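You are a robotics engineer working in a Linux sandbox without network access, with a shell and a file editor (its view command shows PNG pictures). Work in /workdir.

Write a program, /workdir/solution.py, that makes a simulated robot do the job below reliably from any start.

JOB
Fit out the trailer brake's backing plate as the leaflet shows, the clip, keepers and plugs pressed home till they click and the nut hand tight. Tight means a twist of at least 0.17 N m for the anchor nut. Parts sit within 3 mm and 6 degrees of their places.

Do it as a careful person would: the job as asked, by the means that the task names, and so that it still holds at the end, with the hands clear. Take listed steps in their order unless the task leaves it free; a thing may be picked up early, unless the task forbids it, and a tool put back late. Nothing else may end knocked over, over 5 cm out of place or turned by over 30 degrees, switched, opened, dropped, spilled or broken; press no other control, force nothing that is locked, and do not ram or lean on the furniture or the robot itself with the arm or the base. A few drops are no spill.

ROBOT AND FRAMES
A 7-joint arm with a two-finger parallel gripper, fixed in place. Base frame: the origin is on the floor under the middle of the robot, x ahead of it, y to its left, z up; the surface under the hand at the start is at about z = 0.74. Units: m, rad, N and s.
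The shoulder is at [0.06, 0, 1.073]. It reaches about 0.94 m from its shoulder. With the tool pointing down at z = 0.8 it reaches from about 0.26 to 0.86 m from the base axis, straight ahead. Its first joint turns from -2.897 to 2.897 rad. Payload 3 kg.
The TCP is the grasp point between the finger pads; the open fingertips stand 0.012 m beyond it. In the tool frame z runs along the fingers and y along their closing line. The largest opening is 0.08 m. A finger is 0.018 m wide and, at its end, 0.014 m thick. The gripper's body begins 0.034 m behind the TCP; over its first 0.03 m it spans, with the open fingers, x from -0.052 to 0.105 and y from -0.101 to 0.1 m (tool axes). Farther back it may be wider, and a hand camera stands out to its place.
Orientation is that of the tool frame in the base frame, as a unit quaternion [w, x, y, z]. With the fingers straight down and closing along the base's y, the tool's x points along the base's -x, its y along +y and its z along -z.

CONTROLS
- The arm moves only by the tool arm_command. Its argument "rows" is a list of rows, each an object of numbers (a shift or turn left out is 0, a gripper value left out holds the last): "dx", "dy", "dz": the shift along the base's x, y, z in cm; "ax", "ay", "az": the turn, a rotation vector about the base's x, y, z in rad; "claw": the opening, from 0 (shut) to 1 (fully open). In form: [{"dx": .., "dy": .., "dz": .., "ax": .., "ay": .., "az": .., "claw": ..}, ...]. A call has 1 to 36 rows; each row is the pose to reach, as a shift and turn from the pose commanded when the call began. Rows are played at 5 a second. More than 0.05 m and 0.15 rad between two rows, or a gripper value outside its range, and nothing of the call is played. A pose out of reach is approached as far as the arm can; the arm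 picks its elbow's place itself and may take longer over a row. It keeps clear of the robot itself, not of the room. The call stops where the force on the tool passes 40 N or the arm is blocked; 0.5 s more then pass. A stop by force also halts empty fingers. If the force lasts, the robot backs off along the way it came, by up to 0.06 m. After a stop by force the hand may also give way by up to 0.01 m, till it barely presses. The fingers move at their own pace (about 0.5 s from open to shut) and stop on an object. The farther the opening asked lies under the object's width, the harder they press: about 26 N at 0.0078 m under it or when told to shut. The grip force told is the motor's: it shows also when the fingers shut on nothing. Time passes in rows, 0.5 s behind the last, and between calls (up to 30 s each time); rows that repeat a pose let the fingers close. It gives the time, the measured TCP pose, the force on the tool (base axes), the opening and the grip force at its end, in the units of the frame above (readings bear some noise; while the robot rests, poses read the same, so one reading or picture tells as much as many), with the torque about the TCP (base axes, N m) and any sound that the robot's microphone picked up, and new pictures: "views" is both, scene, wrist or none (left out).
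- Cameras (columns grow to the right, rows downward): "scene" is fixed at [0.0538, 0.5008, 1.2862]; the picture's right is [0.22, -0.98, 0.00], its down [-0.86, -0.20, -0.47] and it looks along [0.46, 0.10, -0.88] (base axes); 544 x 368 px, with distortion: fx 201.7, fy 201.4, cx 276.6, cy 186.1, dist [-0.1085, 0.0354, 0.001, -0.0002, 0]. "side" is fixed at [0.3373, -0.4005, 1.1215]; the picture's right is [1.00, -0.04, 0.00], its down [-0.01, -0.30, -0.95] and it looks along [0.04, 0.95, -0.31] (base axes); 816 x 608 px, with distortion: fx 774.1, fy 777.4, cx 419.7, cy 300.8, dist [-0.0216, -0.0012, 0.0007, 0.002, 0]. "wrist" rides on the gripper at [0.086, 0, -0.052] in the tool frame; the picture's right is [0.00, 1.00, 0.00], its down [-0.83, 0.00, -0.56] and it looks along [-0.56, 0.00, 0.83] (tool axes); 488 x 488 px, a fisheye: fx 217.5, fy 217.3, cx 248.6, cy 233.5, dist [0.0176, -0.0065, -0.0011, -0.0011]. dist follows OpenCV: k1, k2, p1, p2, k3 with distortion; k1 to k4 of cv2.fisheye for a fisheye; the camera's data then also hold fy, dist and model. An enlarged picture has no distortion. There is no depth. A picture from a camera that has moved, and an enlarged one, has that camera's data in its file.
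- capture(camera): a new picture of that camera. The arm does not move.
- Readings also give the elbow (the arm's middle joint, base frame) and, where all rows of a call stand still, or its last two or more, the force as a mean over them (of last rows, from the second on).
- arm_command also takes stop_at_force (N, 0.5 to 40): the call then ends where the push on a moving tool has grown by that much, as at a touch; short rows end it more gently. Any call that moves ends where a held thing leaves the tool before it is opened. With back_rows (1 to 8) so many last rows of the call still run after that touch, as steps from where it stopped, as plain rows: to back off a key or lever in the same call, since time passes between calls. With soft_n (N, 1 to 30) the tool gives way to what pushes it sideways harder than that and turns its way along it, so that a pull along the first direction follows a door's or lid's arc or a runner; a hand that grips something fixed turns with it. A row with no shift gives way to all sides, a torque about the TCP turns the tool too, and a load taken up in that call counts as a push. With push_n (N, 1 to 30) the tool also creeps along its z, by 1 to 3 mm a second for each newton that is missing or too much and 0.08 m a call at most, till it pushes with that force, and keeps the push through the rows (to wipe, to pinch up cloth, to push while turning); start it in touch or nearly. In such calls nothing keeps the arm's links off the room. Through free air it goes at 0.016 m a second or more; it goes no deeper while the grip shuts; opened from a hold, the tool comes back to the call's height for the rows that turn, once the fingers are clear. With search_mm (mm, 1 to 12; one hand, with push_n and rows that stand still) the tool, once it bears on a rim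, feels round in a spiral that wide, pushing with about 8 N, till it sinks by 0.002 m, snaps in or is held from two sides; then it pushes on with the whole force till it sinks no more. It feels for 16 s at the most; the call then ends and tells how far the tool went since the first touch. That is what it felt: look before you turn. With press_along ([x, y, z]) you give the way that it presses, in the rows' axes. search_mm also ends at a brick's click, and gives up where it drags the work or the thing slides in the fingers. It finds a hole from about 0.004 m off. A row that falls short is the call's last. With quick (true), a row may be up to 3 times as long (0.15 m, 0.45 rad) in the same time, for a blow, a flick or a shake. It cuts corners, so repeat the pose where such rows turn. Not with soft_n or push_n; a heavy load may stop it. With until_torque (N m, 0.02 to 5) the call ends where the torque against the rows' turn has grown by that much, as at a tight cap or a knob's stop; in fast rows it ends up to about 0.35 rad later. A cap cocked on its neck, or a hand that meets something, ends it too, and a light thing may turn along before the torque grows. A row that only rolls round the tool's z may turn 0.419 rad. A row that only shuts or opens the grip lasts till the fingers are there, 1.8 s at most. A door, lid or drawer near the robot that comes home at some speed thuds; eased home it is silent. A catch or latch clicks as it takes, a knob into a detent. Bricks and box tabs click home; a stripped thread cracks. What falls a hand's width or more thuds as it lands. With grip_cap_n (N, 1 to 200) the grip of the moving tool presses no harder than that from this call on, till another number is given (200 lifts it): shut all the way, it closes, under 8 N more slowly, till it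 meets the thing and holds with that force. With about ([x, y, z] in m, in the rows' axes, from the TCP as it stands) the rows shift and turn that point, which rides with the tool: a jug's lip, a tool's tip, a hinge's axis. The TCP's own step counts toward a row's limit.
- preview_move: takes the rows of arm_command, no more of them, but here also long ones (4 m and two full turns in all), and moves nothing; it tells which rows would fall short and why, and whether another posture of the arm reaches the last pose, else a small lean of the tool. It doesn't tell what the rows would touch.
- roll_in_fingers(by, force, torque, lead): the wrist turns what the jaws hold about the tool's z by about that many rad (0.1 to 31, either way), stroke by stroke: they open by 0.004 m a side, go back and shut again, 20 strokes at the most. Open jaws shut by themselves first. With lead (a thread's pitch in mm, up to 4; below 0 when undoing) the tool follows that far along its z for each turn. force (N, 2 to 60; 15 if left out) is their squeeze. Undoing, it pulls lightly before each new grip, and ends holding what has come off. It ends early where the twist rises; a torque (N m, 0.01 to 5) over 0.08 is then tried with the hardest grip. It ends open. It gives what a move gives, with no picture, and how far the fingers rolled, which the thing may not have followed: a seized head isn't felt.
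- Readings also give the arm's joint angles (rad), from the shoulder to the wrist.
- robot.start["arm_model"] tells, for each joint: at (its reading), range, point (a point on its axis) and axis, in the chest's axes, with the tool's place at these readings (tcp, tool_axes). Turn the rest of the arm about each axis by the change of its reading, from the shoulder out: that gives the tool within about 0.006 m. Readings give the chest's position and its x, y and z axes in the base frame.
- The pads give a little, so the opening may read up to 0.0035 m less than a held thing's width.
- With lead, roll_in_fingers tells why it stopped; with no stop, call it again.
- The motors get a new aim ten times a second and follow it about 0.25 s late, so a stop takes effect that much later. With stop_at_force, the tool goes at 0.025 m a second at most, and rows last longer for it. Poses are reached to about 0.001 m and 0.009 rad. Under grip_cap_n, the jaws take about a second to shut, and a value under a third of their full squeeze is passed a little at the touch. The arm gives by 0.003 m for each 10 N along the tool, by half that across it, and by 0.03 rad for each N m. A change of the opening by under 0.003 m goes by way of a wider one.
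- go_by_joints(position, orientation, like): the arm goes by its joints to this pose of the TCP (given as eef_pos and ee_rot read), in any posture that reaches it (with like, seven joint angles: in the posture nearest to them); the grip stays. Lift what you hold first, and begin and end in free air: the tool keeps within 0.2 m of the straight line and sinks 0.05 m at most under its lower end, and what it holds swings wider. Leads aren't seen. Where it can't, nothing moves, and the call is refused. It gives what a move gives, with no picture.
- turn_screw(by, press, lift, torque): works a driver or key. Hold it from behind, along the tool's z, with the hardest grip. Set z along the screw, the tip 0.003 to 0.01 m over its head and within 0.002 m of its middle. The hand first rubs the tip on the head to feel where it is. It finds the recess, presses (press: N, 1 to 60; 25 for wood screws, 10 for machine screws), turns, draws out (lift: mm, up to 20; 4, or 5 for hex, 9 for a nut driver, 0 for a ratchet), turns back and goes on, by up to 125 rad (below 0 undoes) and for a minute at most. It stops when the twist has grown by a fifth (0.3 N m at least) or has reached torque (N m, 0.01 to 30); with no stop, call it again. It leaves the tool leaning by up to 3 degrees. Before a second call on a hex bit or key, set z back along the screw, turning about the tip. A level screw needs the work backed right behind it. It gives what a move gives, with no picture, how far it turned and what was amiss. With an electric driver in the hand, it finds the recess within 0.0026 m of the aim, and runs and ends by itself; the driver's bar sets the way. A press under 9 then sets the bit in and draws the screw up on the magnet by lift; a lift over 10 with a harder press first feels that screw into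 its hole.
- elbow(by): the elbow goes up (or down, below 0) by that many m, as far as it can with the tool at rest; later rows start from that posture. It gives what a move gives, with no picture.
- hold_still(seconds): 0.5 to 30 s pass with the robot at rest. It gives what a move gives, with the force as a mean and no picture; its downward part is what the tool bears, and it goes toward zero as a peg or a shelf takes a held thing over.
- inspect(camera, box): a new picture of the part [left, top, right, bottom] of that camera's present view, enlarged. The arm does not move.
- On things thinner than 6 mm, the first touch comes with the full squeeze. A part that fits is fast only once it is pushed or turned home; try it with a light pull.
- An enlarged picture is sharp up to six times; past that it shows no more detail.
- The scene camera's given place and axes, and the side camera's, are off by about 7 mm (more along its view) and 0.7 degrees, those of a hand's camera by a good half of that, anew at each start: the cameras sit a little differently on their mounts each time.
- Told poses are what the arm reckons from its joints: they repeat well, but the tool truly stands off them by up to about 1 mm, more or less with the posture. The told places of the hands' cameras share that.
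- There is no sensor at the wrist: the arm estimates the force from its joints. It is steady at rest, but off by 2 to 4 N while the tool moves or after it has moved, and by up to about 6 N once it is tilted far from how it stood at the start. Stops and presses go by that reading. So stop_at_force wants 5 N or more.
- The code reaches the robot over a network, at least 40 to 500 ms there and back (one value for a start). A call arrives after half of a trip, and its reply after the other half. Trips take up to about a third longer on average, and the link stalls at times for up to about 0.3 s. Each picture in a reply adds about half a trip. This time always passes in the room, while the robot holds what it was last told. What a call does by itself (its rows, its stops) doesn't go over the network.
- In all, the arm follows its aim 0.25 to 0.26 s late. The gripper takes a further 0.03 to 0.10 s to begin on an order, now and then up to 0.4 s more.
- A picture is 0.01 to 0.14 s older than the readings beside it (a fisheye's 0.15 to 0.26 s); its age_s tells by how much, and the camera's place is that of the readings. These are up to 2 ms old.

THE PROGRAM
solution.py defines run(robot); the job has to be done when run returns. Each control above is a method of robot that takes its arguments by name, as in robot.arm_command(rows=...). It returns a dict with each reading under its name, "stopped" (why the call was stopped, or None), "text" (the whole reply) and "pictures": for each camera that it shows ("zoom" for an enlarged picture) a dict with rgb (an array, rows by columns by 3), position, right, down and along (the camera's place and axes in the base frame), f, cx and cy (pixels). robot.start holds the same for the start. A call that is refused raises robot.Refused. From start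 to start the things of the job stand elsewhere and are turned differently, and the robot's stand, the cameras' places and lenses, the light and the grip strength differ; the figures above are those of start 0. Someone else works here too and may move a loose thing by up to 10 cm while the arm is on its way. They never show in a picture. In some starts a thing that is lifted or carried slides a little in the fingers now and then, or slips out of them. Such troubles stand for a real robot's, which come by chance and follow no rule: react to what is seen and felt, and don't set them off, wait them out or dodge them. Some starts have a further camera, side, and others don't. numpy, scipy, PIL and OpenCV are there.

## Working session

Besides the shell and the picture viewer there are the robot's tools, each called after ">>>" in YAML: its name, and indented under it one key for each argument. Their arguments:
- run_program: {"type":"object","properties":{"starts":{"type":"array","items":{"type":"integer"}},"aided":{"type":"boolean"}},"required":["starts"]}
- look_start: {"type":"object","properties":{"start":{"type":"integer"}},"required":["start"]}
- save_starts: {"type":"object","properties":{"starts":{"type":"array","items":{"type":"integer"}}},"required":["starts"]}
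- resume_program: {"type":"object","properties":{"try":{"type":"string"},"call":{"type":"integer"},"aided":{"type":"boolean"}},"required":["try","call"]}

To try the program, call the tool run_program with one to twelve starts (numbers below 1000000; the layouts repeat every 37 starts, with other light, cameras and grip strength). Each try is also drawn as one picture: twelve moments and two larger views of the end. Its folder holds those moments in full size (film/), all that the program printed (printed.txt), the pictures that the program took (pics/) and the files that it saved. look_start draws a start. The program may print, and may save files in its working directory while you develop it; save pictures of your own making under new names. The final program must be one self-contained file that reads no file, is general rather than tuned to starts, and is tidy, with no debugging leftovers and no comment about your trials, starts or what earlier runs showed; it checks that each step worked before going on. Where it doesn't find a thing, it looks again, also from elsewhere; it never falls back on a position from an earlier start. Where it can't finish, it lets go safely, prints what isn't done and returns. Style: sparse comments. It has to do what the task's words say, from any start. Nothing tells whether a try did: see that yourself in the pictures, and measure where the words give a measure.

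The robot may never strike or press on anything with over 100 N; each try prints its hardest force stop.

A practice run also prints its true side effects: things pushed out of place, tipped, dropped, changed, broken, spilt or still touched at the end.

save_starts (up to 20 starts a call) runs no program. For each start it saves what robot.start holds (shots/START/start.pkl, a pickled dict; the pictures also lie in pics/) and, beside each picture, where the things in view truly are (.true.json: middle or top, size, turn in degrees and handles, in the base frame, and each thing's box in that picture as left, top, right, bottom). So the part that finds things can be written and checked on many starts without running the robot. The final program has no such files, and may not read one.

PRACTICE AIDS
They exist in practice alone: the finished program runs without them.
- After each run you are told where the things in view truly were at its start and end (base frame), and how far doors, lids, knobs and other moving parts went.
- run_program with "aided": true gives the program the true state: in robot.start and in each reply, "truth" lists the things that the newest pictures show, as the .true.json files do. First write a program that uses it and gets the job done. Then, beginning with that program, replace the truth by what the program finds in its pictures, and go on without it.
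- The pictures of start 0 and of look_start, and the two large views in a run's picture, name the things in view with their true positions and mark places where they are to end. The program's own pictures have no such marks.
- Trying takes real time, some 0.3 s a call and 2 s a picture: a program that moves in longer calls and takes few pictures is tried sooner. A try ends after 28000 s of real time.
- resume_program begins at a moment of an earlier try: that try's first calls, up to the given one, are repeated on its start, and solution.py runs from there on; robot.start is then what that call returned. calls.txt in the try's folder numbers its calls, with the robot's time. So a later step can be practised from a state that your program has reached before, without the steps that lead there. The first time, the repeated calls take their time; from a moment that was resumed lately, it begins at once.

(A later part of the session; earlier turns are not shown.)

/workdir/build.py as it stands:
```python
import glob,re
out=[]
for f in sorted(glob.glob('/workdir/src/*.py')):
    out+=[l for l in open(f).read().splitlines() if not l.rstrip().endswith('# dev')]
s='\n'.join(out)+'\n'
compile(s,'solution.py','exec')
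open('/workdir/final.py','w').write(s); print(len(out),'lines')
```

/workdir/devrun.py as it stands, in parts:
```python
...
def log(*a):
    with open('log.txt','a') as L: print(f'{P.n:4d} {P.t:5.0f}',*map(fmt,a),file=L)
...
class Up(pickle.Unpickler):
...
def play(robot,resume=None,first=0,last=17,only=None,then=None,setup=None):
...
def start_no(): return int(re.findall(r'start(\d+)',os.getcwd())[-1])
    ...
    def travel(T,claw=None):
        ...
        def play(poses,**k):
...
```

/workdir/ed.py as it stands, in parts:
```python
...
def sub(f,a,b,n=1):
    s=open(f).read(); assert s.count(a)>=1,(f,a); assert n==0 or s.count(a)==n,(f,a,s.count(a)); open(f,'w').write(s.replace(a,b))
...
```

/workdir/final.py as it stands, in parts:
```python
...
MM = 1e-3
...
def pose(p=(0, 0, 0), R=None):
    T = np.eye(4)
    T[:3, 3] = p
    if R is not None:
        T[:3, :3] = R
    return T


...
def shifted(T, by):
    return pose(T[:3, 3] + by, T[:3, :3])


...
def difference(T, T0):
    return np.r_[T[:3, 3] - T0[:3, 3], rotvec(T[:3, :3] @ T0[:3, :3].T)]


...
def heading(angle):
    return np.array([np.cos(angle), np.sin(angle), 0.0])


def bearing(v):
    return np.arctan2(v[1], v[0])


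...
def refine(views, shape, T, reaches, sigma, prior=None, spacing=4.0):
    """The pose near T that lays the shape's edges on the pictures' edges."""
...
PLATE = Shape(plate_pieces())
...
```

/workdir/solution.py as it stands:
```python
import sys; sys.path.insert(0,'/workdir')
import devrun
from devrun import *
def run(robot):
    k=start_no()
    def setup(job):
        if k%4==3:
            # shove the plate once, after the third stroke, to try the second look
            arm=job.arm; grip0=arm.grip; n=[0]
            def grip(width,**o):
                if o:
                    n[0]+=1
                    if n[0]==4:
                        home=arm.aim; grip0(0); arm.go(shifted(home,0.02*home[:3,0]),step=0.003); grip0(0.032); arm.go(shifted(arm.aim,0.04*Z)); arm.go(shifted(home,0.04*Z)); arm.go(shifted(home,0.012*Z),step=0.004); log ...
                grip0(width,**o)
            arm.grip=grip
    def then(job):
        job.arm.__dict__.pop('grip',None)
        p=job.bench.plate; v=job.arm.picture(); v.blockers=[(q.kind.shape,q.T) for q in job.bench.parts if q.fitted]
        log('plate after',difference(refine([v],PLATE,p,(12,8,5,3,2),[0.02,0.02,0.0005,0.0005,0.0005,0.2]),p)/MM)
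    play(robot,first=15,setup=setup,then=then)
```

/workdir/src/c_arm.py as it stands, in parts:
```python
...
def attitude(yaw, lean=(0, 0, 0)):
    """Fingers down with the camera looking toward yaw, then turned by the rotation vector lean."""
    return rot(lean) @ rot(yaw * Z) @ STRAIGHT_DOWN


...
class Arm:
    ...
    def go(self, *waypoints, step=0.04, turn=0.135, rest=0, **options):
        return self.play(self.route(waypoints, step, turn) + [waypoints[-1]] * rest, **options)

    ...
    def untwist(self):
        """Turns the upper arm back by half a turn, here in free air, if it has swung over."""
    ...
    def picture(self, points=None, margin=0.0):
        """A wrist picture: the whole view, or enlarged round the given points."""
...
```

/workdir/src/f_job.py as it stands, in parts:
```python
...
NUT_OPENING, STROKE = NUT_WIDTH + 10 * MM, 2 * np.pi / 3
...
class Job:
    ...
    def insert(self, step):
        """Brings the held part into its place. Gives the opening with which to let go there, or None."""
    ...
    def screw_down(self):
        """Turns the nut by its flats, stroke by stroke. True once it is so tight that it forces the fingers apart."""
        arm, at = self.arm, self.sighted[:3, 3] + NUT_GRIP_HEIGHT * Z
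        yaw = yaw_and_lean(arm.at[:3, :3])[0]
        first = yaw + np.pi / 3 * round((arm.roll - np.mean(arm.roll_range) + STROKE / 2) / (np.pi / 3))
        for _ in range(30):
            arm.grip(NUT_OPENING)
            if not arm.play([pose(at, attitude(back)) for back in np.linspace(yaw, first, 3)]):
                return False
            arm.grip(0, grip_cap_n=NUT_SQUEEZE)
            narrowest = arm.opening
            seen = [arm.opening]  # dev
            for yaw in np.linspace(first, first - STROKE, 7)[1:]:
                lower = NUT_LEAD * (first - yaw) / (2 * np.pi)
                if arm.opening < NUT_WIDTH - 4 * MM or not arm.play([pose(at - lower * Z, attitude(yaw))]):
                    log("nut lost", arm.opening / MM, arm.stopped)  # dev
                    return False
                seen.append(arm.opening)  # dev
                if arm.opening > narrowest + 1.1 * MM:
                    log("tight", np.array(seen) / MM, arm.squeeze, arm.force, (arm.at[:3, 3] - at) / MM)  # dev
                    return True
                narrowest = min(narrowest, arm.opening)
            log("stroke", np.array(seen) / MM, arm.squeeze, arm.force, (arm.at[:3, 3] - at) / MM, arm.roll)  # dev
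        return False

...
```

```bash
cd /workdir && sed -n 214,222p runs/028_start66/calls.log | cut -c1-520; grep -c "40 N\|passed" runs/028_start*/calls.log
```

```text
214 336.10 arm_command {'rows': 3} [605.9 415.3 799.7] [-1.0 -0.6 2.4] 0.0216 25.3 [0.66, 0.78, -0.01, 1.63, 0.01, 0.73, -1.02] ['cmd', '[0.0 0.0 -0.1]', 'err', '[0.0 0.0 0.1]']
215 337.20 arm_command {'rows': 3} [605.9 415.3 799.7] [-2.4 -1.2 4.1] 0.0216 25.6 [0.72, 0.78, -0.07, 1.63, 0.08, 0.73, -0.71] ['cmd', '[0.0 0.0 -0.1]', 'err', '[0.0 0.0 0.1]']
216 338.40 arm_command {'rows': 3} [605.9 415.4 799.7] [1.4 0.5 2.7] 0.0216 26.0 [0.77, 0.79, -0.13, 1.63, 0.14, 0.74, -0.4] ['cmd', '[0.0 0.0 -0.1]', 'err', '[0.0 0.1 0.1]']
217 339.60 arm_command {'rows': 3} [605.9 415.4 799.7] [1.3 -0.5 4.0] 0.0216 25.5 [0.82, 0.8, -0.19, 1.63, 0.21, 0.74, -0.08] ['cmd', '[0.0 0.0 -0.1]', 'err', '[0.0 0.0 0.1]']
218 340.50 arm_command {'rows': 2} [605.4 415.2 799.8] [1.4 1.1 -0.9] 0.0266 0.0 [0.82, 0.79, -0.19, 1.63, 0.21, 0.74, -0.08] ['cmd', '[0.0 0.0 0.0]', 'err', '[-0.5 -0.2 0.1]', 'stopped in row 1: the force on the tool passed its limit at 40 N (the readings are from after the stop); the commanded pose is now the measured one']
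219 341.70 arm_command {'rows': 2} [605.4 415.2 799.8] [1.2 0.8 -0.6] 0.0326 0.1 [0.82, 0.79, -0.19, 1.63, 0.21, 0.74, -0.08] ['cmd', '[0.0 0.0 0.0]', 'err', '[0.0 0.0 0.0]']
220 345.70 arm_command {'rows': 17} [607.0 415.3 801.4] [1.0 0.3 0.3] 0.0326 0.0 [0.47, 0.8, 0.21, 1.62, -0.22, 0.75, -1.93] ['cmd', '[0.6 0.0 1.0]', 'err', '[1.0 0.1 0.6]']
221 347.60 arm_command {'rows': 2, 'grip_cap_n': 32} [606.5 414.9 801.2] [1.1 1.3 0.7] 0.0216 25.5 [0.47, 0.8, 0.21, 1.62, -0.22, 0.75, -1.93] ['cmd', '[0.0 0.0 0.0]', 'err', '[-0.5 -0.4 -0.2]']
222 348.80 arm_command {'rows': 3} [606.5 414.8 801.0] [-1.7 -2.2 0.8] 0.0216 26.0 [0.52, 0.79, 0.15, 1.63, -0.16, 0.74, -1.62] ['cmd', '[0.0 0.0 -0.1]', 'err', '[0.0 -0.1 -0.1]']
runs/028_start66/calls.log:1
runs/028_start75/calls.log:0
runs/028_start76/calls.log:0
runs/028_start77/calls.log:0
```

```bash
cd /workdir && cat ed.py && cat > tmp/e.py <<'EOF'
from ed import *
sub(F,"""            arm.grip(NUT_OPENING)
            if not arm.play([pose(at, attitude(back))""","""            arm.grip(NUT_OPENING)
            arm.aim = arm.at
            if not arm.play([pose(at, attitude(back))""")
EOF
PYTHONPATH=. python3 tmp/e.py && python3 build.py && python3 lint.py && cat > tmp/nutx3.py <<'EOF'
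import sys; sys.path.insert(0,'/workdir')
import devrun
from devrun import *
devrun.save=lambda *a: None
def run(robot):
    k=start_no()
    def setup(job):
        arm=job.arm; grip0=arm.grip; n=[0]
        def grip(width,**o):
            if o:
                n[0]+=1
                if n[0]==(4 if k%2 else 1):
                    home=arm.aim; grip0(0); arm.go(shifted(home,(0.02 if k%2 else 0.012)*home[:3,0]),step=0.003); grip0(0.032); arm.go(shifted(arm.aim,0.04*Z)); arm.go(shifted(home,0.04*Z)); arm.go(shifted(home,0.012*Z),step=0.004); log('SHOVED')
            grip0(width,**o)
        arm.grip=grip
    def then(job):
        job.arm.__dict__.pop('grip',None)
        p=job.bench.plate; v=job.arm.picture(); v.blockers=[(q.kind.shape,q.T) for q in job.bench.parts if q.fitted]
        log('plate after',difference(refine([v],PLATE,p,(12,8,5,3,2),[0.02,0.02,0.0005,0.0005,0.0005,0.2]),p)/MM)
        arm=job.arm; bench=job.bench
        toward = bearing(bench.plate[:3, 3] - arm.shoulder)
        if job.travel(pose(arm.shoulder + 0.52 * heading(toward) - 0.06 * Z, attitude(toward + 0.8))):
            before=arm.at; log('before untwist',arm.twist,arm.roll)
            arm.untwist()
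            log("untwisted", arm.twist, arm.roll, difference(arm.at,before)/MM, arm.stopped)
    play(robot,first=15,setup=setup,then=then)
EOF
cp tmp/nutx3.py solution.py; cat stub.py; ls -la sol.py 2>/dev/null; cat dev.py | head -20
```

```text
A,B,C,D,E,F=['/workdir/src/'+x for x in ('a_geo.py','b_models.py','c_arm.py','d_see.py','e_plan.py','f_job.py')]
def sub(f,a,b,n=1):
    s=open(f).read(); assert s.count(a)>=1,(f,a); assert n==0 or s.count(a)==n,(f,a,s.count(a)); open(f,'w').write(s.replace(a,b))
def between(f,a,b,new):
    """replace from the start of a up to (not including) b; b=None: to the end"""
    s=open(f).read(); assert s.count(a)==1,(f,a,s.count(a)); i=s.index(a); j=len(s) if b is None else s.index(b,i+1)
    open(f,'w').write(s[:i]+new+s[j:])
2422 lines
undefined set()
long lines []
[(403, "# Plate frame, in mm: origin in the middle of the plate's face, y toward its TOP mark."), (964, "# Log red over green, log blue over green (both against the plate's grey), and their spread."), (1342, "# One picture tells little of a small part's distance, and parts slide downward rather than sideways."), (1356, '# The round band that the fingers take: its radius and its ends along the axis, in mm.'), (1453, 'dip = max(0, (R @ rot(askew * X))[:, 2] @ outward)  # The inner finger then hangs lower, over the web.'), (1646, 'beyond = floor.copy()  # What the part already leans on or lies under is not in its way.'), (1795, "# The nut's flats force the fingers apart at a twist of their squeeze times a flat's length, about 0.35 N m."), (1894, "# With the plate in the middle of each picture, the camera's roll can't be told from the plate's turn."), (2057, 'part.doubted = True  # Moved, or only hidden from here: the next close look tells.')]
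import sys; sys.path.insert(0,'/workdir')
import devrun
from devrun import *
def run(robot):
    play(robot)
import sys,glob,pickle,json,types,os
import numpy as np, cv2
from mont import mont
def source():
    return ''.join(open(f).read() for f in sorted(glob.glob('/workdir/src/*.py')))
def load():
    m=types.ModuleType('sol'); sys.modules['sol']=m
    for f in sorted(glob.glob('/workdir/src/*.py')): exec(compile(open(f).read(),f,'exec'),m.__dict__)
    return m
S=load()
def overlay(view,items,scale=1,spacing=4):
    im=cv2.resize(view.rgb,None,fx=scale,fy=scale,interpolation=cv2.INTER_CUBIC).copy()
    cols=[(255,0,255),(0,255,255),(255,255,0),(0,255,0)]
    for n,(shape,T) in enumerate(items):
        i,t=S.outline(view,shape,T,spacing)
        if len(i)==0: continue
        p,_=S.edge_points(shape,i,t)
        for u in view.project(S.apply(T,p)):
            x,y=np.round((u+.5)*scale-.5).astype(int)
            k=1+(scale>1); im[max(y,0):y+k,max(x,0):x+k]=cols[n%4]
```

>>> run_program:
  starts: [66,75]

```text
start 66: the program ran to its end; ended at 408 s after 265 calls; force stops 1, the hardest at 40 N; side effects: none; picture: runs/029_start66/film.png
truly, at the start (base frame, m): curved magnet lever middle [0.435, 0.509, 0.782], turned -45.0 degrees; short green spring middle [0.264, 0.349, 0.751], turned 30.0 degrees; round brake magnet middle [0.218, 0.408, 0.759], turned -130.0 degrees; brown lined brake shoe middle [0.26, 0.63, 0.77], turned -42.0 degrees; grey lined brake shoe middle [0.863, 0.117, 0.767], turned -77.0 degrees; star wheel adjuster middle [0.693, -0.046, 0.763], turned -24.0 degrees; spring seat middle [0.73, 0.302, 0.76], turned -45.0 degrees; red hold down spring middle [0.765, 0.348, 0.748], turned 138.0 degrees; spring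 seat middle [0.764, 0.269, 0.76], turned -45.0 degrees; red hold down spring middle [0.424, 0.21, 0.76], turned 160.0 degrees; wide anchor washer middle [0.566, 0.134, 0.759], turned -45.0 degrees; white magnet clip middle [0.297, 0.535, 0.756], turned 77.0 degrees; gold spring keeper middle [0.566, 0.062, 0.754], turned 121.0 degrees; rubber blanking plug middle [0.508, 0.081, 0.749], turned 87.0 degrees; gold spring keeper middle [0.872, 0.335, 0.746], turned -97.0 degrees; rubber blanking plug middle [0.486, 0.121, 0.75], turned -43.0 degrees
truly, at the end (base frame, m): curved magnet lever middle [0.435, 0.509, 0.782], turned -45.0 degrees; short green spring middle [0.264, 0.349, 0.751], turned 31.0 degrees; round brake magnet middle [0.219, 0.408, 0.759], turned -130.0 degrees; brown lined brake shoe middle [0.26, 0.63, 0.77], turned -42.0 degrees; grey lined brake shoe middle [0.863, 0.117, 0.767], turned -77.0 degrees; star wheel adjuster middle [0.693, -0.046, 0.763], turned -24.0 degrees; spring seat middle [0.73, 0.302, 0.76], turned -45.0 degrees; red hold down spring middle [0.765, 0.348, 0.748], turned 138.0 degrees; spring seat middle [0.764, 0.269, 0.76], turned -45.0 degrees; red hold down spring middle [0.424, 0.21, 0.76], turned 160.0 degrees; wide anchor washer middle [0.611, 0.413, 0.785], turned -12.0 degrees; white magnet clip middle [0.297, 0.535, 0.756], turned 77.0 degrees; gold spring keeper middle [0.566, 0.061, 0.754], turned 121.0 degrees; rubber blanking plug middle [0.508, 0.081, 0.749], turned 87.0 degrees; gold spring keeper middle [0.872, 0.335, 0.746], turned -97.0 degrees; rubber blanking plug middle [0.486, 0.121, 0.75], turned -43.0 degrees

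start 75: the program ran to its end; ended at 420 s after 266 calls; force stops 0; side effects: none; picture: runs/029_start75/film.png
truly, at the start (base frame, m): curved magnet lever middle [0.506, 0.509, 0.782], turned -45.0 degrees; short green spring middle [0.598, 0.577, 0.746], turned -60.0 degrees; round brake magnet middle [0.38, 0.315, 0.759], turned 145.0 degrees; brown lined brake shoe middle [0.33, 0.614, 0.768], turned -16.0 degrees; grey lined brake shoe middle [0.908, 0.111, 0.769], turned 97.0 degrees; star wheel adjuster middle [0.753, -0.043, 0.763], turned -132.0 degrees; spring seat middle [0.801, 0.302, 0.76], turned -45.0 degrees; red hold down spring middle [0.676, 0.107, 0.76], turned -1.0 degrees; spring seat middle [0.834, 0.269, 0.76], turned -45.0 degrees; red hold down spring middle [0.701, 0.142, 0.76], turned -155.0 degrees; wide anchor washer middle [0.636, 0.134, 0.759], turned -45.0 degrees; white magnet clip middle [0.554, 0.165, 0.756], turned -141.0 degrees; gold spring keeper middle [0.839, -0.028, 0.745], turned -18.0 degrees; rubber blanking plug middle [0.521, 0.136, 0.749], turned -107.0 degrees; gold spring keeper middle [0.762, 0.214, 0.754], turned -157.0 degrees; rubber blanking plug middle [0.739, 0.045, 0.758], turned -25.0 degrees
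truly, at the end (base frame, m): curved magnet lever middle [0.506, 0.509, 0.782], turned -45.0 degrees; short green spring middle [0.598, 0.577, 0.746], turned -60.0 degrees; round brake magnet middle [0.38, 0.315, 0.759], turned 145.0 degrees; brown lined brake shoe middle [0.33, 0.614, 0.768], turned -16.0 degrees; grey lined brake shoe middle [0.908, 0.11, 0.769], turned 97.0 degrees; star wheel adjuster middle [0.753, -0.044, 0.763], turned -132.0 degrees; spring seat middle [0.801, 0.302, 0.76], turned -45.0 degrees; red hold down spring middle [0.676, 0.107, 0.76], turned -1.0 degrees; spring seat middle [0.834, 0.269, 0.76], turned -45.0 degrees; red hold down spring middle [0.701, 0.142, 0.76], turned -155.0 degrees; wide anchor washer middle [0.681, 0.402, 0.785], turned -43.0 degrees; white magnet clip middle [0.553, 0.165, 0.756], turned -141.0 degrees; gold spring keeper middle [0.839, -0.028, 0.745], turned -18.0 degrees; rubber blanking plug middle [0.521, 0.136, 0.749], turned -107.0 degrees; gold spring keeper middle [0.762, 0.213, 0.754], turned -157.0 degrees; rubber blanking plug middle [0.739, 0.045, 0.758], turned -25.0 degrees
```

```bash
cd /workdir; for d in runs/029*; do echo $d; sed -n '/16 nut/,$p' $d/log.txt | cut -c1-150; done
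```

```text
runs/029_start66
  55    85 ===== 16 nut cpu 18.04
  59    92 examine nut [('nut', (0.73)), ('plug', (0.16)), ('seat', (0.42)), ('clip', (0.37))] moved [-0.7 -0.1 0.4] tilt 0.00 gap 0.43
  61    96 pregrasp 0.67 shift [0.2 -0.4 0.1] astray 0.30 tool tilt 0.00 hold [0.0 0.0 7.5] open 30.20
  64   101 gripped [-0.1 0.6 0.4 -2.4 2.3 -0.5] 21.40 22.20 [0.9 0.5 0.9]
  66   103 in hand 1.00 [0.1 0.2 0.9 -0.0 -2.9 0.1] 21.40
  66   103 level [24.4 24.4 18.0 18.7 45.7 64.2 64.2 64.2 64.2 60.9 45.4 48.8 48.8]
  68   107 in hand 1.00 [0.0 -0.0 0.0 -0.1 0.2 0.1] 21.40
  69   107 sight [0.1 0.2 -0.2 2.3 -0.0 0.1]
  72   111 aligned [-0.6 -0.5 0.2 -0.8 -0.1 -1.3] early 0
  73   114 inserted [-0.4 0.1 8.5 -0.8 -0.1 -1.3] stopped in row 10: the force on the tool changed by as much as was asked; the commanded pose now lie
  82   126 SHOVED
  88   134 nut lost 21.40 None
  92   139 plate moved [2.6 0.5 -0.1 -0.0 0.0 -24.7] 0.52 0.68
  95   141 sight [0.2 -0.1 -0.1 0.3 -0.7 0.9]
 108   161 stroke [21.6 21.6 21.6 21.6 21.6 21.6 21.6] 25.80 [1.1 -0.2 1.1] [-0.6 0.2 -0.8] 0.55
 117   175 stroke [21.6 21.6 21.6 21.6 21.6 21.6 21.6] 26.30 [-4.0 0.7 0.7] [-0.2 -0.0 -0.8] 0.54
 126   190 stroke [21.6 21.6 21.6 21.6 21.6 21.6 21.6] 26.30 [-0.8 2.1 0.1] [0.3 0.2 -0.5] 0.54
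 135   204 stroke [21.6 21.6 21.6 21.6 21.6 21.6 21.6] 26.10 [0.2 0.9 0.2] [-0.2 0.2 -0.9] 0.55
 144   218 stroke [21.6 21.6 21.6 21.6 21.6 21.6 21.6] 25.60 [0.2 0.7 0.3] [-0.2 0.1 -0.3] 0.53
 153   233 stroke [21.6 21.6 21.6 21.6 21.6 21.6 21.6] 25.70 [0.0 0.6 0.8] [-0.2 0.1 -0.6] 0.55
 162   247 stroke [21.6 21.6 21.6 21.6 21.6 21.6 21.6] 25.60 [-2.1 1.6 0.7] [-0.6 0.2 -0.6] 0.54
 171   261 stroke [21.6 21.6 21.6 21.6 21.6 21.6 21.6] 25.50 [0.3 2.4 0.3] [0.0 -0.0 -0.3] 0.53
 180   275 stroke [21.6 21.6 21.6 21.6 21.6 21.6 21.6] 26.20 [0.2 0.8 0.9] [0.1 -0.0 -0.6] 0.55
 189   289 stroke [21.6 21.6 21.6 21.6 21.6 21.6 21.6] 26.00 [0.3 0.4 -0.2] [-0.1 0.1 -0.5] 0.54
 198   304 stroke [21.6 21.6 21.6 21.6 21.6 21.6 21.6] 25.90 [-0.1 1.2 -0.5] [-0.4 -0.0 -0.7] 0.54
 207   318 stroke [21.6 21.6 21.6 21.6 21.6 21.6 21.6] 25.80 [-1.4 1.0 0.4] [-0.6 0.3 -0.5] 0.53
 216   332 stroke [21.6 21.6 21.6 21.6 21.6 21.6 21.6] 25.80 [-0.8 0.4 2.8] [0.4 -0.0 0.0] 0.55
 225   346 stroke [21.6 21.6 21.6 21.6 21.6 21.6 21.6] 26.20 [0.2 -0.3 -0.7] [0.4 0.1 0.0] 0.54
 234   360 stroke [21.6 21.6 21.6 21.6 21.6 21.6 21.6] 25.00 [0.8 0.0 1.4] [0.0 -0.0 -0.4] 0.53
 243   375 stroke [21.6 21.6 21.6 21.6 21.6 21.6 21.6] 25.70 [1.2 2.2 0.3] [-0.8 0.2 -0.8] 0.55
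 252   388 stroke [21.6 21.6 21.6 21.6 21.6 21.6 21.6] 28.80 [-2.3 1.7 0.5] [-0.6 0.2 -0.2] 0.54
 258   400 tight [21.6 21.6 21.6 24.0] 26.60 [-0.4 1.7 -0.3] [0.2 0.6 -0.1]
 261   403 check 0.22 0.61 [0.0 0.6 0.6 -0.1 -0.7 686.0]
 262   403 plate after [0.3 -0.1 -0.3 -0.0 0.0 0.2]
 263   406 before untwist -0.10 -0.80
 264   407 untwisted -0.10 -0.80 [0.1 0.0 -0.1 0.0 0.0 0.0] None
 264   407 done
runs/029_start75
  55    86 ===== 16 nut cpu 17.18
  59    94 examine nut [('nut', (0.62)), ('plug', (0.24)), ('seat', (0.33)), ('clip', (0.32))] moved [-0.9 0.1 -0.2] tilt 0.00 gap -0.19
  61    98 pregrasp 0.68 shift [-0.0 -0.1 0.0] astray 0.05 tool tilt 0.00 hold [0.0 -0.0 7.5] open 30.20
  64   103 gripped [0.5 -0.2 0.1 -1.8 5.0 0.0] 21.60 22.20 [0.6 0.5 0.9]
  66   105 in hand 1.00 [0.1 0.2 0.2 0.1 -6.7 0.1] 21.60
  66   105 level [24.2 24.2 18.0 18.0 18.0 35.6 62.6 62.6 62.6 62.5 35.5 45.8 48.8 48.8]
  68   110 in hand 1.00 [-0.0 -0.1 0.0 0.2 -3.5 -0.0] 21.60
  69   110 sight [0.2 -0.1 -0.4 0.6 -1.2 1.6]
  71   113 aligned [-0.1 -0.1 -0.1 0.4 2.4 -1.8] early 0
  72   116 inserted [-0.1 -0.1 8.7 -1.2 3.5 -1.8] stopped in row 9: the force on the tool changed by as much as was asked; the commanded pose now lies
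  81   127 stroke [21.6 21.6 21.6 21.6 21.6 21.6 21.6] 26.70 [-0.6 -1.3 1.0] [0.2 0.3 -0.2] 0.57
  90   141 stroke [21.6 21.6 21.6 21.6 21.6 21.6 21.6] 26.90 [-2.2 -1.5 1.6] [-0.2 0.5 -0.4] 0.57
  99   156 stroke [21.6 21.6 21.6 21.6 21.6 21.6 21.6] 27.40 [-1.0 0.7 0.9] [-0.7 0.4 -0.7] 0.57
 107   171 SHOVED
 109   174 nut lost 21.00 None
 113   179 plate moved [1.7 -7.7 -0.4 -0.0 -0.0 -62.6] 0.33 0.66
 116   181 sight [-0.4 0.3 0.2 -0.4 -0.9 0.5]
 129   201 stroke [21.6 21.6 21.6 21.6 21.6 21.6 21.6] 27.10 [0.9 0.1 2.8] [0.4 -0.5 -0.8] -0.07
 138   215 stroke [21.6 21.6 21.6 21.6 21.6 21.6 21.6] 27.40 [3.0 -0.3 1.9] [0.8 0.1 -0.6] -0.07
 147   229 stroke [21.6 21.6 21.6 21.6 21.6 21.6 21.6] 26.90 [1.5 0.2 1.6] [0.4 -0.3 -0.3] -0.07
 156   244 stroke [21.6 21.6 21.6 21.6 21.6 21.6 21.6] 26.90 [3.6 1.5 2.0] [0.4 -0.3 -0.9] -0.07
 165   258 stroke [21.6 21.6 21.6 21.6 21.6 21.6 21.6] 27.20 [0.4 -3.3 2.0] [0.2 -0.3 -0.0] -0.06
 174   272 stroke [21.6 21.6 21.6 21.6 21.6 21.6 21.6] 26.50 [2.0 0.5 2.9] [0.3 -0.4 -1.1] -0.07
 183   286 stroke [21.6 21.6 21.6 21.6 21.6 21.6 21.6] 27.00 [0.6 0.4 1.5] [0.2 -0.2 -0.0] -0.07
 192   300 stroke [21.6 21.6 21.6 21.6 21.6 21.6 21.6] 27.30 [3.7 2.4 2.2] [0.9 0.3 -1.1] -0.07
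 201   314 stroke [21.6 21.6 21.6 21.6 21.6 21.6 21.6] 27.20 [3.9 0.6 1.2] [0.6 -0.1 -0.2] -0.08
 210   329 stroke [21.6 21.6 21.6 21.6 21.6 21.6 21.6] 26.70 [9.4 2.7 1.3] [0.9 0.1 -1.1] -0.07
 219   343 stroke [21.6 21.6 21.6 21.6 21.6 21.6 21.6] 27.10 [9.6 4.9 2.2] [0.9 0.2 -0.4] -0.07
 228   358 stroke [21.3 21.3 21.3 21.3 21.3 21.3 21.3] 27.30 [13.4 7.0 -0.3] [0.6 0.8 -0.5] -0.07
 237   372 stroke [21.6 21.6 21.6 21.6 21.6 21.6 21.6] 27.20 [8.7 4.4 1.1] [-0.2 0.1 -0.7] -0.05
 246   387 stroke [21.6 21.6 21.6 21.6 21.6 21.6 21.6] 27.20 [7.5 3.4 2.4] [-0.7 -0.6 -1.0] -0.06
 255   401 stroke [21.6 21.6 21.6 21.6 21.6 21.6 21.6] 27.00 [3.4 -2.2 1.5] [-1.7 -1.0 0.1] -0.08
 259   410 tight [21.6 24.0] 26.90 [-1.7 -5.6 4.6] [-0.9 -1.7 -0.5]
 262   414 check 0.30 0.73 [-1.7 -0.8 0.8 0.4 -0.1 672.9]
 263   414 plate after [-1.6 -0.5 -0.0 0.0 -0.0 2.5]
 264   417 before untwist 0.26 -0.80
 265   419 untwisted 0.26 -0.80 [0.1 0.0 0.1 0.0 0.0 0.0] None
 265   419 done
```

```bash
cd /workdir && sed -n 192,260p runs/029_start75/calls.log | sed 's/arm_command//; s/'"'"'//g' | cut -c1-200
```

```text
192 300.40  {rows: 3} [683.2 403.5 800.2] [3.7 2.4 2.2] 0.0216 27.3 [0.63, 0.96, -0.08, 1.31, 0.08, 0.88, -0.07] [cmd, [0.0 0.0 -0.1], err, [0.2 -0.2 0.1]]
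193 301.60  {rows: 2} [682.1 403.3 800.1] [0.6 0.4 0.0] 0.0327 0.1 [0.64, 0.95, -0.08, 1.31, 0.08, 0.88, -0.07] [cmd, [0.0 0.0 0.0], err, [-1.1 -0.2 -0.1]]
194 305.70  {rows: 17} [682.5 403.6 801.8] [-1.1 0.1 1.1] 0.0327 0.1 [0.35, 0.98, 0.31, 1.3, -0.33, 0.91, -1.98] [cmd, [0.2 -0.1 1.2], err, [0.2 0.4 0.5]]
195 306.90  {rows: 2, grip_cap_n: 32} [681.9 403.0 801.4] [-0.4 -2.9 2.2] 0.0216 26.9 [0.35, 0.98, 0.31, 1.3, -0.33, 0.91, -1.97] [cmd, [0.0 0.0 0.0], err, [-0.6 -0.6 -0.4]]
196 308.20  {rows: 3} [682.0 403.1 801.3] [0.1 0.6 2.9] 0.0216 26.8 [0.39, 0.97, 0.25, 1.3, -0.26, 0.9, -1.66] [cmd, [0.0 0.0 -0.1], err, [0.1 0.1 -0.0]]
197 309.40  {rows: 3} [682.1 403.2 801.2] [0.2 -0.2 1.2] 0.0216 27.2 [0.44, 0.96, 0.19, 1.3, -0.2, 0.9, -1.33] [cmd, [0.0 0.0 -0.1], err, [0.1 0.1 -0.0]]
198 310.70  {rows: 3} [682.3 403.3 801.2] [0.5 -0.5 3.1] 0.0216 27.0 [0.5, 0.96, 0.1, 1.3, -0.1, 0.89, -1.03] [cmd, [0.0 0.0 -0.1], err, [0.2 0.1 0.1]]
199 311.90  {rows: 3} [682.6 403.4 801.2] [2.2 -2.0 1.0] 0.0216 27.2 [0.54, 0.96, 0.04, 1.31, -0.04, 0.89, -0.72] [cmd, [0.0 0.0 -0.1], err, [0.3 0.1 0.1]]
200 313.20  {rows: 3} [682.8 403.3 801.1] [-0.1 0.1 1.7] 0.0216 27.0 [0.58, 0.95, -0.01, 1.31, 0.02, 0.88, -0.4] [cmd, [0.0 0.0 -0.1], err, [0.2 -0.1 -0.0]]
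201 314.40  {rows: 3} [682.9 403.1 801.1] [3.9 0.6 1.2] 0.0216 27.2 [0.63, 0.95, -0.07, 1.31, 0.08, 0.88, -0.08] [cmd, [0.0 0.0 -0.1], err, [0.1 -0.2 0.1]]
202 316.10  {rows: 2} [682.9 403.1 801.1] [0.6 -0.9 0.8] 0.0318 0.0 [0.63, 0.96, -0.07, 1.31, 0.08, 0.88, -0.08] [cmd, [0.0 0.0 0.0], err, [0.0 0.0 0.0]]
203 320.10  {rows: 17} [681.5 404.1 800.9] [0.3 -1.1 0.9] 0.0318 0.1 [0.35, 0.98, 0.31, 1.31, -0.34, 0.9, -1.97] [cmd, [-0.6 0.1 0.2], err, [-0.8 0.9 -0.4]]
204 321.40  {rows: 2, grip_cap_n: 32} [681.4 403.2 800.5] [-0.7 2.2 0.9] 0.0216 26.7 [0.35, 0.98, 0.31, 1.31, -0.34, 0.9, -1.97] [cmd, [0.0 0.0 0.0], err, [-0.1 -0.9 -0.4]]
205 322.60  {rows: 3} [681.6 403.5 800.5] [1.0 1.7 1.8] 0.0216 27.5 [0.39, 0.97, 0.26, 1.31, -0.27, 0.9, -1.65] [cmd, [0.0 0.0 -0.1], err, [0.2 0.3 0.1]]
206 323.90  {rows: 3} [682.0 404.0 800.7] [1.6 1.0 0.9] 0.0216 27.2 [0.43, 0.96, 0.2, 1.3, -0.21, 0.89, -1.33] [cmd, [0.0 0.0 -0.1], err, [0.4 0.5 0.3]]
207 325.20  {rows: 3} [682.4 404.1 800.6] [4.4 2.3 1.7] 0.0216 27.2 [0.48, 0.96, 0.14, 1.31, -0.15, 0.89, -1.01] [cmd, [0.0 0.0 -0.1], err, [0.4 0.1 -0.0]]
208 326.40  {rows: 3} [682.6 403.7 800.3] [3.4 1.3 1.9] 0.0216 26.7 [0.54, 0.96, 0.05, 1.31, -0.05, 0.88, -0.7] [cmd, [0.0 0.0 -0.1], err, [0.2 -0.4 -0.2]]
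209 327.70  {rows: 3} [683.0 403.6 800.2] [4.9 3.5 0.8] 0.0216 27.1 [0.58, 0.96, -0.01, 1.31, 0.01, 0.88, -0.39] [cmd, [0.0 0.0 -0.1], err, [0.4 -0.1 -0.0]]
210 328.90  {rows: 3} [683.2 403.3 800.2] [9.4 2.7 1.3] 0.0216 26.7 [0.62, 0.96, -0.07, 1.31, 0.07, 0.88, -0.07] [cmd, [0.0 0.0 -0.1], err, [0.2 -0.3 0.1]]
211 330.40  {rows: 2} [683.2 403.3 800.3] [1.4 1.1 0.6] 0.0327 0.1 [0.62, 0.96, -0.07, 1.31, 0.07, 0.88, -0.07] [cmd, [0.0 0.0 0.0], err, [0.0 0.0 0.1]]
212 334.40  {rows: 17} [681.0 403.2 801.4] [0.9 0.1 2.3] 0.0327 0.0 [0.34, 0.97, 0.32, 1.32, -0.35, 0.89, -1.97] [cmd, [-0.9 -0.1 1.0], err, [-1.3 0.0 0.1]]
213 335.70  {rows: 2, grip_cap_n: 32} [681.4 403.3 801.4] [0.3 0.2 1.5] 0.0216 26.8 [0.34, 0.98, 0.32, 1.32, -0.34, 0.89, -1.97] [cmd, [0.0 0.0 0.0], err, [0.4 0.1 0.0]]
214 337.00  {rows: 3} [681.3 403.7 801.5] [3.7 0.7 1.6] 0.0216 27.4 [0.39, 0.97, 0.26, 1.32, -0.28, 0.89, -1.64] [cmd, [0.0 0.0 -0.1], err, [-0.1 0.4 0.2]]
215 338.20  {rows: 3} [681.6 404.0 801.5] [3.3 4.8 1.8] 0.0216 26.8 [0.43, 0.96, 0.2, 1.32, -0.22, 0.88, -1.33] [cmd, [0.0 0.0 -0.1], err, [0.3 0.3 0.1]]
216 339.50  {rows: 3} [682.1 404.0 801.1] [5.7 3.2 1.6] 0.0216 27.1 [0.48, 0.96, 0.14, 1.31, -0.16, 0.88, -1.01] [cmd, [0.0 0.0 -0.1], err, [0.5 0.0 -0.3]]
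217 340.80  {rows: 3} [682.5 403.9 801.0] [7.7 5.3 1.0] 0.0216 27.4 [0.52, 0.96, 0.08, 1.31, -0.1, 0.88, -0.69] [cmd, [0.0 0.0 -0.1], err, [0.4 -0.1 -0.0]]
218 342.00  {rows: 3} [682.9 403.8 801.0] [5.9 1.4 1.7] 0.0216 27.2 [0.58, 0.95, 0.0, 1.31, -0.0, 0.88, -0.39] [cmd, [0.0 0.0 -0.1], err, [0.4 -0.1 0.1]]
219 343.30  {rows: 3} [683.2 403.4 800.9] [9.6 4.9 2.2] 0.0216 27.1 [0.62, 0.95, -0.06, 1.31, 0.06, 0.88, -0.08] [cmd, [0.0 0.0 -0.1], err, [0.3 -0.4 -0.0]]
220 344.90  {rows: 2} [683.3 403.4 801.0] [0.1 0.8 1.4] 0.0324 0.0 [0.62, 0.96, -0.06, 1.31, 0.06, 0.88, -0.07] [cmd, [0.0 0.0 0.0], err, [0.1 0.0 0.1]]
221 349.00  {rows: 17} [680.3 402.5 800.9] [-0.8 -0.5 1.9] 0.0324 0.1 [0.34, 0.98, 0.32, 1.32, -0.35, 0.9, -1.96] [cmd, [-1.0 -0.2 0.3], err, [-2.0 -0.7 -0.4]]
222 350.20  {rows: 2, grip_cap_n: 32} [679.5 403.7 801.1] [1.2 0.5 1.4] 0.0213 27.3 [0.34, 0.97, 0.32, 1.32, -0.35, 0.9, -1.96] [cmd, [0.0 0.0 0.0], err, [-0.8 1.2 0.2]]
223 351.50  {rows: 3} [680.0 404.2 800.8] [3.9 5.2 0.8] 0.0213 27.4 [0.39, 0.97, 0.26, 1.32, -0.29, 0.89, -1.64] [cmd, [0.0 0.0 -0.1], err, [0.5 0.5 -0.2]]
224 352.80  {rows: 3} [680.8 405.0 800.7] [4.7 6.2 2.0] 0.0213 27.0 [0.43, 0.96, 0.21, 1.31, -0.23, 0.89, -1.32] [cmd, [0.0 0.0 -0.1], err, [0.8 0.8 -0.0]]
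225 354.00  {rows: 3} [681.9 405.2 800.7] [9.8 6.1 1.8] 0.0213 26.6 [0.47, 0.96, 0.15, 1.31, -0.17, 0.89, -1.0] [cmd, [0.0 0.0 -0.1], err, [1.1 0.2 0.1]]
226 355.30  {rows: 3} [682.5 404.8 800.6] [11.0 8.2 0.5] 0.0213 26.7 [0.51, 0.96, 0.09, 1.31, -0.1, 0.88, -0.68] [cmd, [0.0 0.0 -0.1], err, [0.6 -0.4 -0.0]]
227 356.50  {rows: 3} [682.8 404.5 800.6] [9.2 6.9 2.0] 0.0213 27.4 [0.57, 0.96, 0.0, 1.3, -0.0, 0.88, -0.39] [cmd, [0.0 0.0 -0.1], err, [0.3 -0.3 0.1]]
228 357.80  {rows: 3} [682.9 404.0 800.8] [13.4 7.0 -0.3] 0.0213 27.3 [0.62, 0.96, -0.06, 1.31, 0.06, 0.88, -0.07] [cmd, [0.0 0.0 -0.1], err, [0.1 -0.5 0.3]]
229 359.50  {rows: 2} [683.0 403.9 800.9] [0.0 -1.6 0.6] 0.0324 0.1 [0.62, 0.96, -0.06, 1.3, 0.06, 0.88, -0.07] [cmd, [0.0 0.0 0.0], err, [0.1 -0.1 0.1]]
230 363.60  {rows: 17} [678.4 401.6 800.6] [2.3 0.2 2.4] 0.0324 0.1 [0.34, 0.97, 0.32, 1.33, -0.36, 0.89, -1.95] [cmd, [-0.7 -0.7 0.4], err, [-3.9 -1.6 -0.7]]
231 364.80  {rows: 2, grip_cap_n: 32} [679.0 403.0 801.2] [0.9 -0.3 2.5] 0.0216 27.2 [0.34, 0.97, 0.32, 1.33, -0.35, 0.9, -1.95] [cmd, [0.0 0.0 0.0], err, [0.6 1.4 0.6]]
232 366.10  {rows: 3} [679.4 403.5 801.2] [3.1 4.1 0.6] 0.0216 26.9 [0.38, 0.96, 0.27, 1.32, -0.29, 0.89, -1.63] [cmd, [0.0 0.0 -0.1], err, [0.4 0.5 0.1]]
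233 367.30  {rows: 3} [680.0 403.6 801.1] [4.6 4.4 1.0] 0.0216 26.6 [0.43, 0.96, 0.21, 1.32, -0.23, 0.89, -1.31] [cmd, [0.0 0.0 -0.1], err, [0.6 0.1 -0.0]]
234 368.60  {rows: 3} [680.6 403.8 800.8] [5.2 3.8 0.7] 0.0216 27.1 [0.47, 0.96, 0.15, 1.31, -0.17, 0.89, -1.0] [cmd, [0.0 0.0 -0.1], err, [0.6 0.2 -0.2]]
235 369.90  {rows: 3} [681.1 404.0 800.9] [6.5 5.4 0.9] 0.0216 27.1 [0.51, 0.95, 0.09, 1.31, -0.1, 0.88, -0.68] [cmd, [0.0 0.0 -0.1], err, [0.5 0.2 0.2]]
236 371.10  {rows: 3} [681.6 403.7 800.8] [10.8 6.7 2.9] 0.0216 27.3 [0.57, 0.95, 0.01, 1.31, -0.01, 0.88, -0.37] [cmd, [0.0 0.0 -0.1], err, [0.5 -0.3 -0.0]]
237 372.40  {rows: 3} [682.1 403.3 800.6] [8.7 4.4 1.1] 0.0216 27.2 [0.61, 0.95, -0.05, 1.31, 0.05, 0.88, -0.05] [cmd, [0.0 0.0 -0.1], err, [0.5 -0.4 -0.1]]
238 374.00  {rows: 2} [682.2 403.2 800.7] [0.5 -0.1 1.6] 0.0324 0.0 [0.61, 0.95, -0.05, 1.31, 0.05, 0.88, -0.05] [cmd, [0.0 0.0 0.0], err, [0.1 -0.1 0.1]]
239 378.10  {rows: 17} [678.9 402.2 800.6] [1.8 0.6 -0.1] 0.0324 0.0 [0.33, 0.98, 0.33, 1.32, -0.36, 0.9, -1.96] [cmd, [0.1 -0.0 0.6], err, [-3.4 -1.0 -0.7]]
240 379.30  {rows: 2, grip_cap_n: 32} [679.4 402.3 800.6] [0.0 1.4 0.6] 0.0216 26.8 [0.34, 0.98, 0.33, 1.32, -0.36, 0.9, -1.95] [cmd, [0.0 0.0 0.0], err, [0.5 0.1 0.0]]
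241 380.60  {rows: 3} [679.7 402.8 800.7] [3.8 2.4 0.7] 0.0216 27.7 [0.38, 0.97, 0.27, 1.32, -0.3, 0.9, -1.63] [cmd, [0.0 0.0 -0.1], err, [0.3 0.5 0.2]]
242 381.80  {rows: 3} [680.0 403.0 800.7] [4.8 0.6 1.6] 0.0216 26.6 [0.42, 0.96, 0.22, 1.32, -0.23, 0.89, -1.31] [cmd, [0.0 0.0 -0.1], err, [0.3 0.2 0.1]]
243 383.10  {rows: 3} [680.6 403.0 800.6] [2.6 2.0 1.7] 0.0216 27.4 [0.46, 0.96, 0.16, 1.31, -0.17, 0.89, -0.99] [cmd, [0.0 0.0 -0.1], err, [0.6 0.0 -0.0]]
244 384.30  {rows: 3} [681.0 402.9 800.5] [7.3 4.1 1.1] 0.0216 26.9 [0.5, 0.95, 0.1, 1.31, -0.1, 0.88, -0.68] [cmd, [0.0 0.0 -0.1], err, [0.4 -0.1 -0.0]]
245 385.60  {rows: 3} [681.3 402.9 800.4] [6.8 2.1 0.0] 0.0216 26.8 [0.55, 0.95, 0.04, 1.31, -0.04, 0.88, -0.36] [cmd, [0.0 0.0 -0.1], err, [0.3 0.0 -0.0]]
246 386.80  {rows: 3} [681.6 402.6 800.3] [7.5 3.4 2.4] 0.0216 27.2 [0.61, 0.95, -0.04, 1.32, 0.05, 0.88, -0.06] [cmd, [0.0 0.0 -0.1], err, [0.3 -0.3 -0.0]]
247 388.50  {rows: 2} [681.6 402.6 800.3] [-0.4 0.4 1.6] 0.0324 0.2 [0.61, 0.95, -0.04, 1.31, 0.05, 0.88, -0.06] [cmd, [0.0 0.0 0.0], err, [0.0 0.0 0.0]]
248 392.60  {rows: 17} [680.3 403.2 801.9] [0.9 -0.5 0.9] 0.0324 0.1 [0.33, 0.98, 0.34, 1.31, -0.36, 0.91, -1.97] [cmd, [0.7 0.6 1.0], err, [-2.0 0.0 0.6]]
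249 393.80  {rows: 2, grip_cap_n: 32} [680.1 402.0 801.8] [1.0 -1.8 1.5] 0.0216 27.0 [0.33, 0.98, 0.34, 1.32, -0.36, 0.91, -1.96] [cmd, [0.0 0.0 0.0], err, [-0.2 -1.2 -0.1]]
250 395.10  {rows: 3} [680.2 402.1 801.7] [-0.2 -1.8 2.3] 0.0216 27.0 [0.37, 0.97, 0.28, 1.32, -0.3, 0.9, -1.64] [cmd, [0.0 0.0 -0.1], err, [0.1 0.1 -0.0]]
251 396.30  {rows: 3} [680.3 402.2 801.6] [-0.6 -3.1 1.0] 0.0216 26.9 [0.41, 0.96, 0.22, 1.32, -0.24, 0.89, -1.32] [cmd, [0.0 0.0 -0.1], err, [0.1 0.1 -0.0]]
252 397.60  {rows: 3} [680.4 402.2 801.5] [-1.0 -1.0 0.5] 0.0216 27.0 [0.46, 0.95, 0.16, 1.32, -0.17, 0.88, -1.0] [cmd, [0.0 0.0 -0.1], err, [0.1 0.0 -0.0]]
253 398.80  {rows: 3} [680.4 402.2 801.5] [4.3 -0.7 1.3] 0.0216 27.0 [0.5, 0.95, 0.1, 1.32, -0.11, 0.88, -0.68] [cmd, [0.0 0.0 -0.1], err, [0.0 0.0 0.1]]
254 400.10  {rows: 3} [680.5 402.2 801.4] [4.1 -1.4 1.5] 0.0216 26.5 [0.54, 0.94, 0.04, 1.32, -0.04, 0.87, -0.37] [cmd, [0.0 0.0 -0.1], err, [0.1 0.0 -0.0]]
255 401.30  {rows: 3} [680.6 402.2 801.4] [3.4 -2.2 1.5] 0.0216 27.0 [0.61, 0.94, -0.04, 1.33, 0.04, 0.87, -0.08] [cmd, [0.0 0.0 -0.1], err, [0.1 0.0 0.1]]
256 403.40  {rows: 2} [680.6 402.2 801.3] [1.7 0.1 1.6] 0.0324 0.1 [0.61, 0.94, -0.04, 1.32, 0.04, 0.87, -0.08] [cmd, [0.0 0.0 0.0], err, [0.0 0.0 -0.1]]
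257 407.40  {rows: 17} [681.2 403.7 801.2] [1.6 0.2 2.0] 0.0324 0.1 [0.34, 0.98, 0.33, 1.3, -0.36, 0.91, -1.94] [cmd, [1.7 1.0 0.0], err, [-1.1 0.5 -0.1]]
258 408.70  {rows: 2, grip_cap_n: 32} [680.7 402.3 800.9] [-4.7 -7.1 4.8] 0.0216 27.3 [0.34, 0.98, 0.33, 1.31, -0.36, 0.92, -1.95] [cmd, [0.0 0.0 0.0], err, [-0.5 -1.4 -0.3]]
259 410.00  {rows: 3} [681.4 401.5 800.8] [-1.7 -5.6 4.6] 0.024 26.9 [0.38, 0.98, 0.27, 1.3, -0.3, 0.91, -1.63] [cmd, [0.0 0.0 -0.1], err, [0.7 -0.8 -0.0]]
260 411.50  {rows: 2} [681.3 401.5 800.7] [1.3 1.9 1.3] 0.0321 0.1 [0.38, 0.97, 0.27, 1.3, -0.3, 0.91, -1.63] [cmd, [0.0 0.0 0.0], err, [-0.1 0.0 -0.1]]
```

```bash
cd /workdir && cat > tmp/e.py <<'EOF'
from ed import *
sub(F,"""            arm.aim = arm.at
            if not arm.play([pose(at, attitude(back))""","""            if not arm.play([pose(at, attitude(back))""")
sub(F,"np.linspace(first, first - STROKE, 7)[1:]","np.linspace(first, first - STROKE, 6)[1:]")
EOF
PYTHONPATH=. python3 tmp/e.py && python3 build.py && python3 lint.py | head -3 && cp stub.py solution.py
```

```text
2421 lines
undefined set()
long lines []
[(403, "# Plate frame, in mm: origin in the middle of the plate's face, y toward its TOP mark."), (964, "# Log red over green, log blue over green (both against the plate's grey), and their spread."), (1342, "# One picture tells little of a small part's distance, and parts slide downward rather than sideways."), (1356, '# The round band that the fingers take: its radius and its ends along the axis, in mm.'), (1453, 'dip = max(0, (R @ rot(askew * X))[:, 2] @ outward)  # The inner finger then hangs lower, over the web.'), (1646, 'beyond = floor.copy()  # What the part already leans on or lies under is not in its way.'), (1795, "# The nut's flats force the fingers apart at a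 twist of their squeeze times a flat's length, about 0.35 N m."), (1894, "# With the plate in the middle of each picture, the camera's roll can't be told from the plate's turn."), (2057, 'part.doubted = True  # Moved, or only hidden from here: the next close look tells.')]
```

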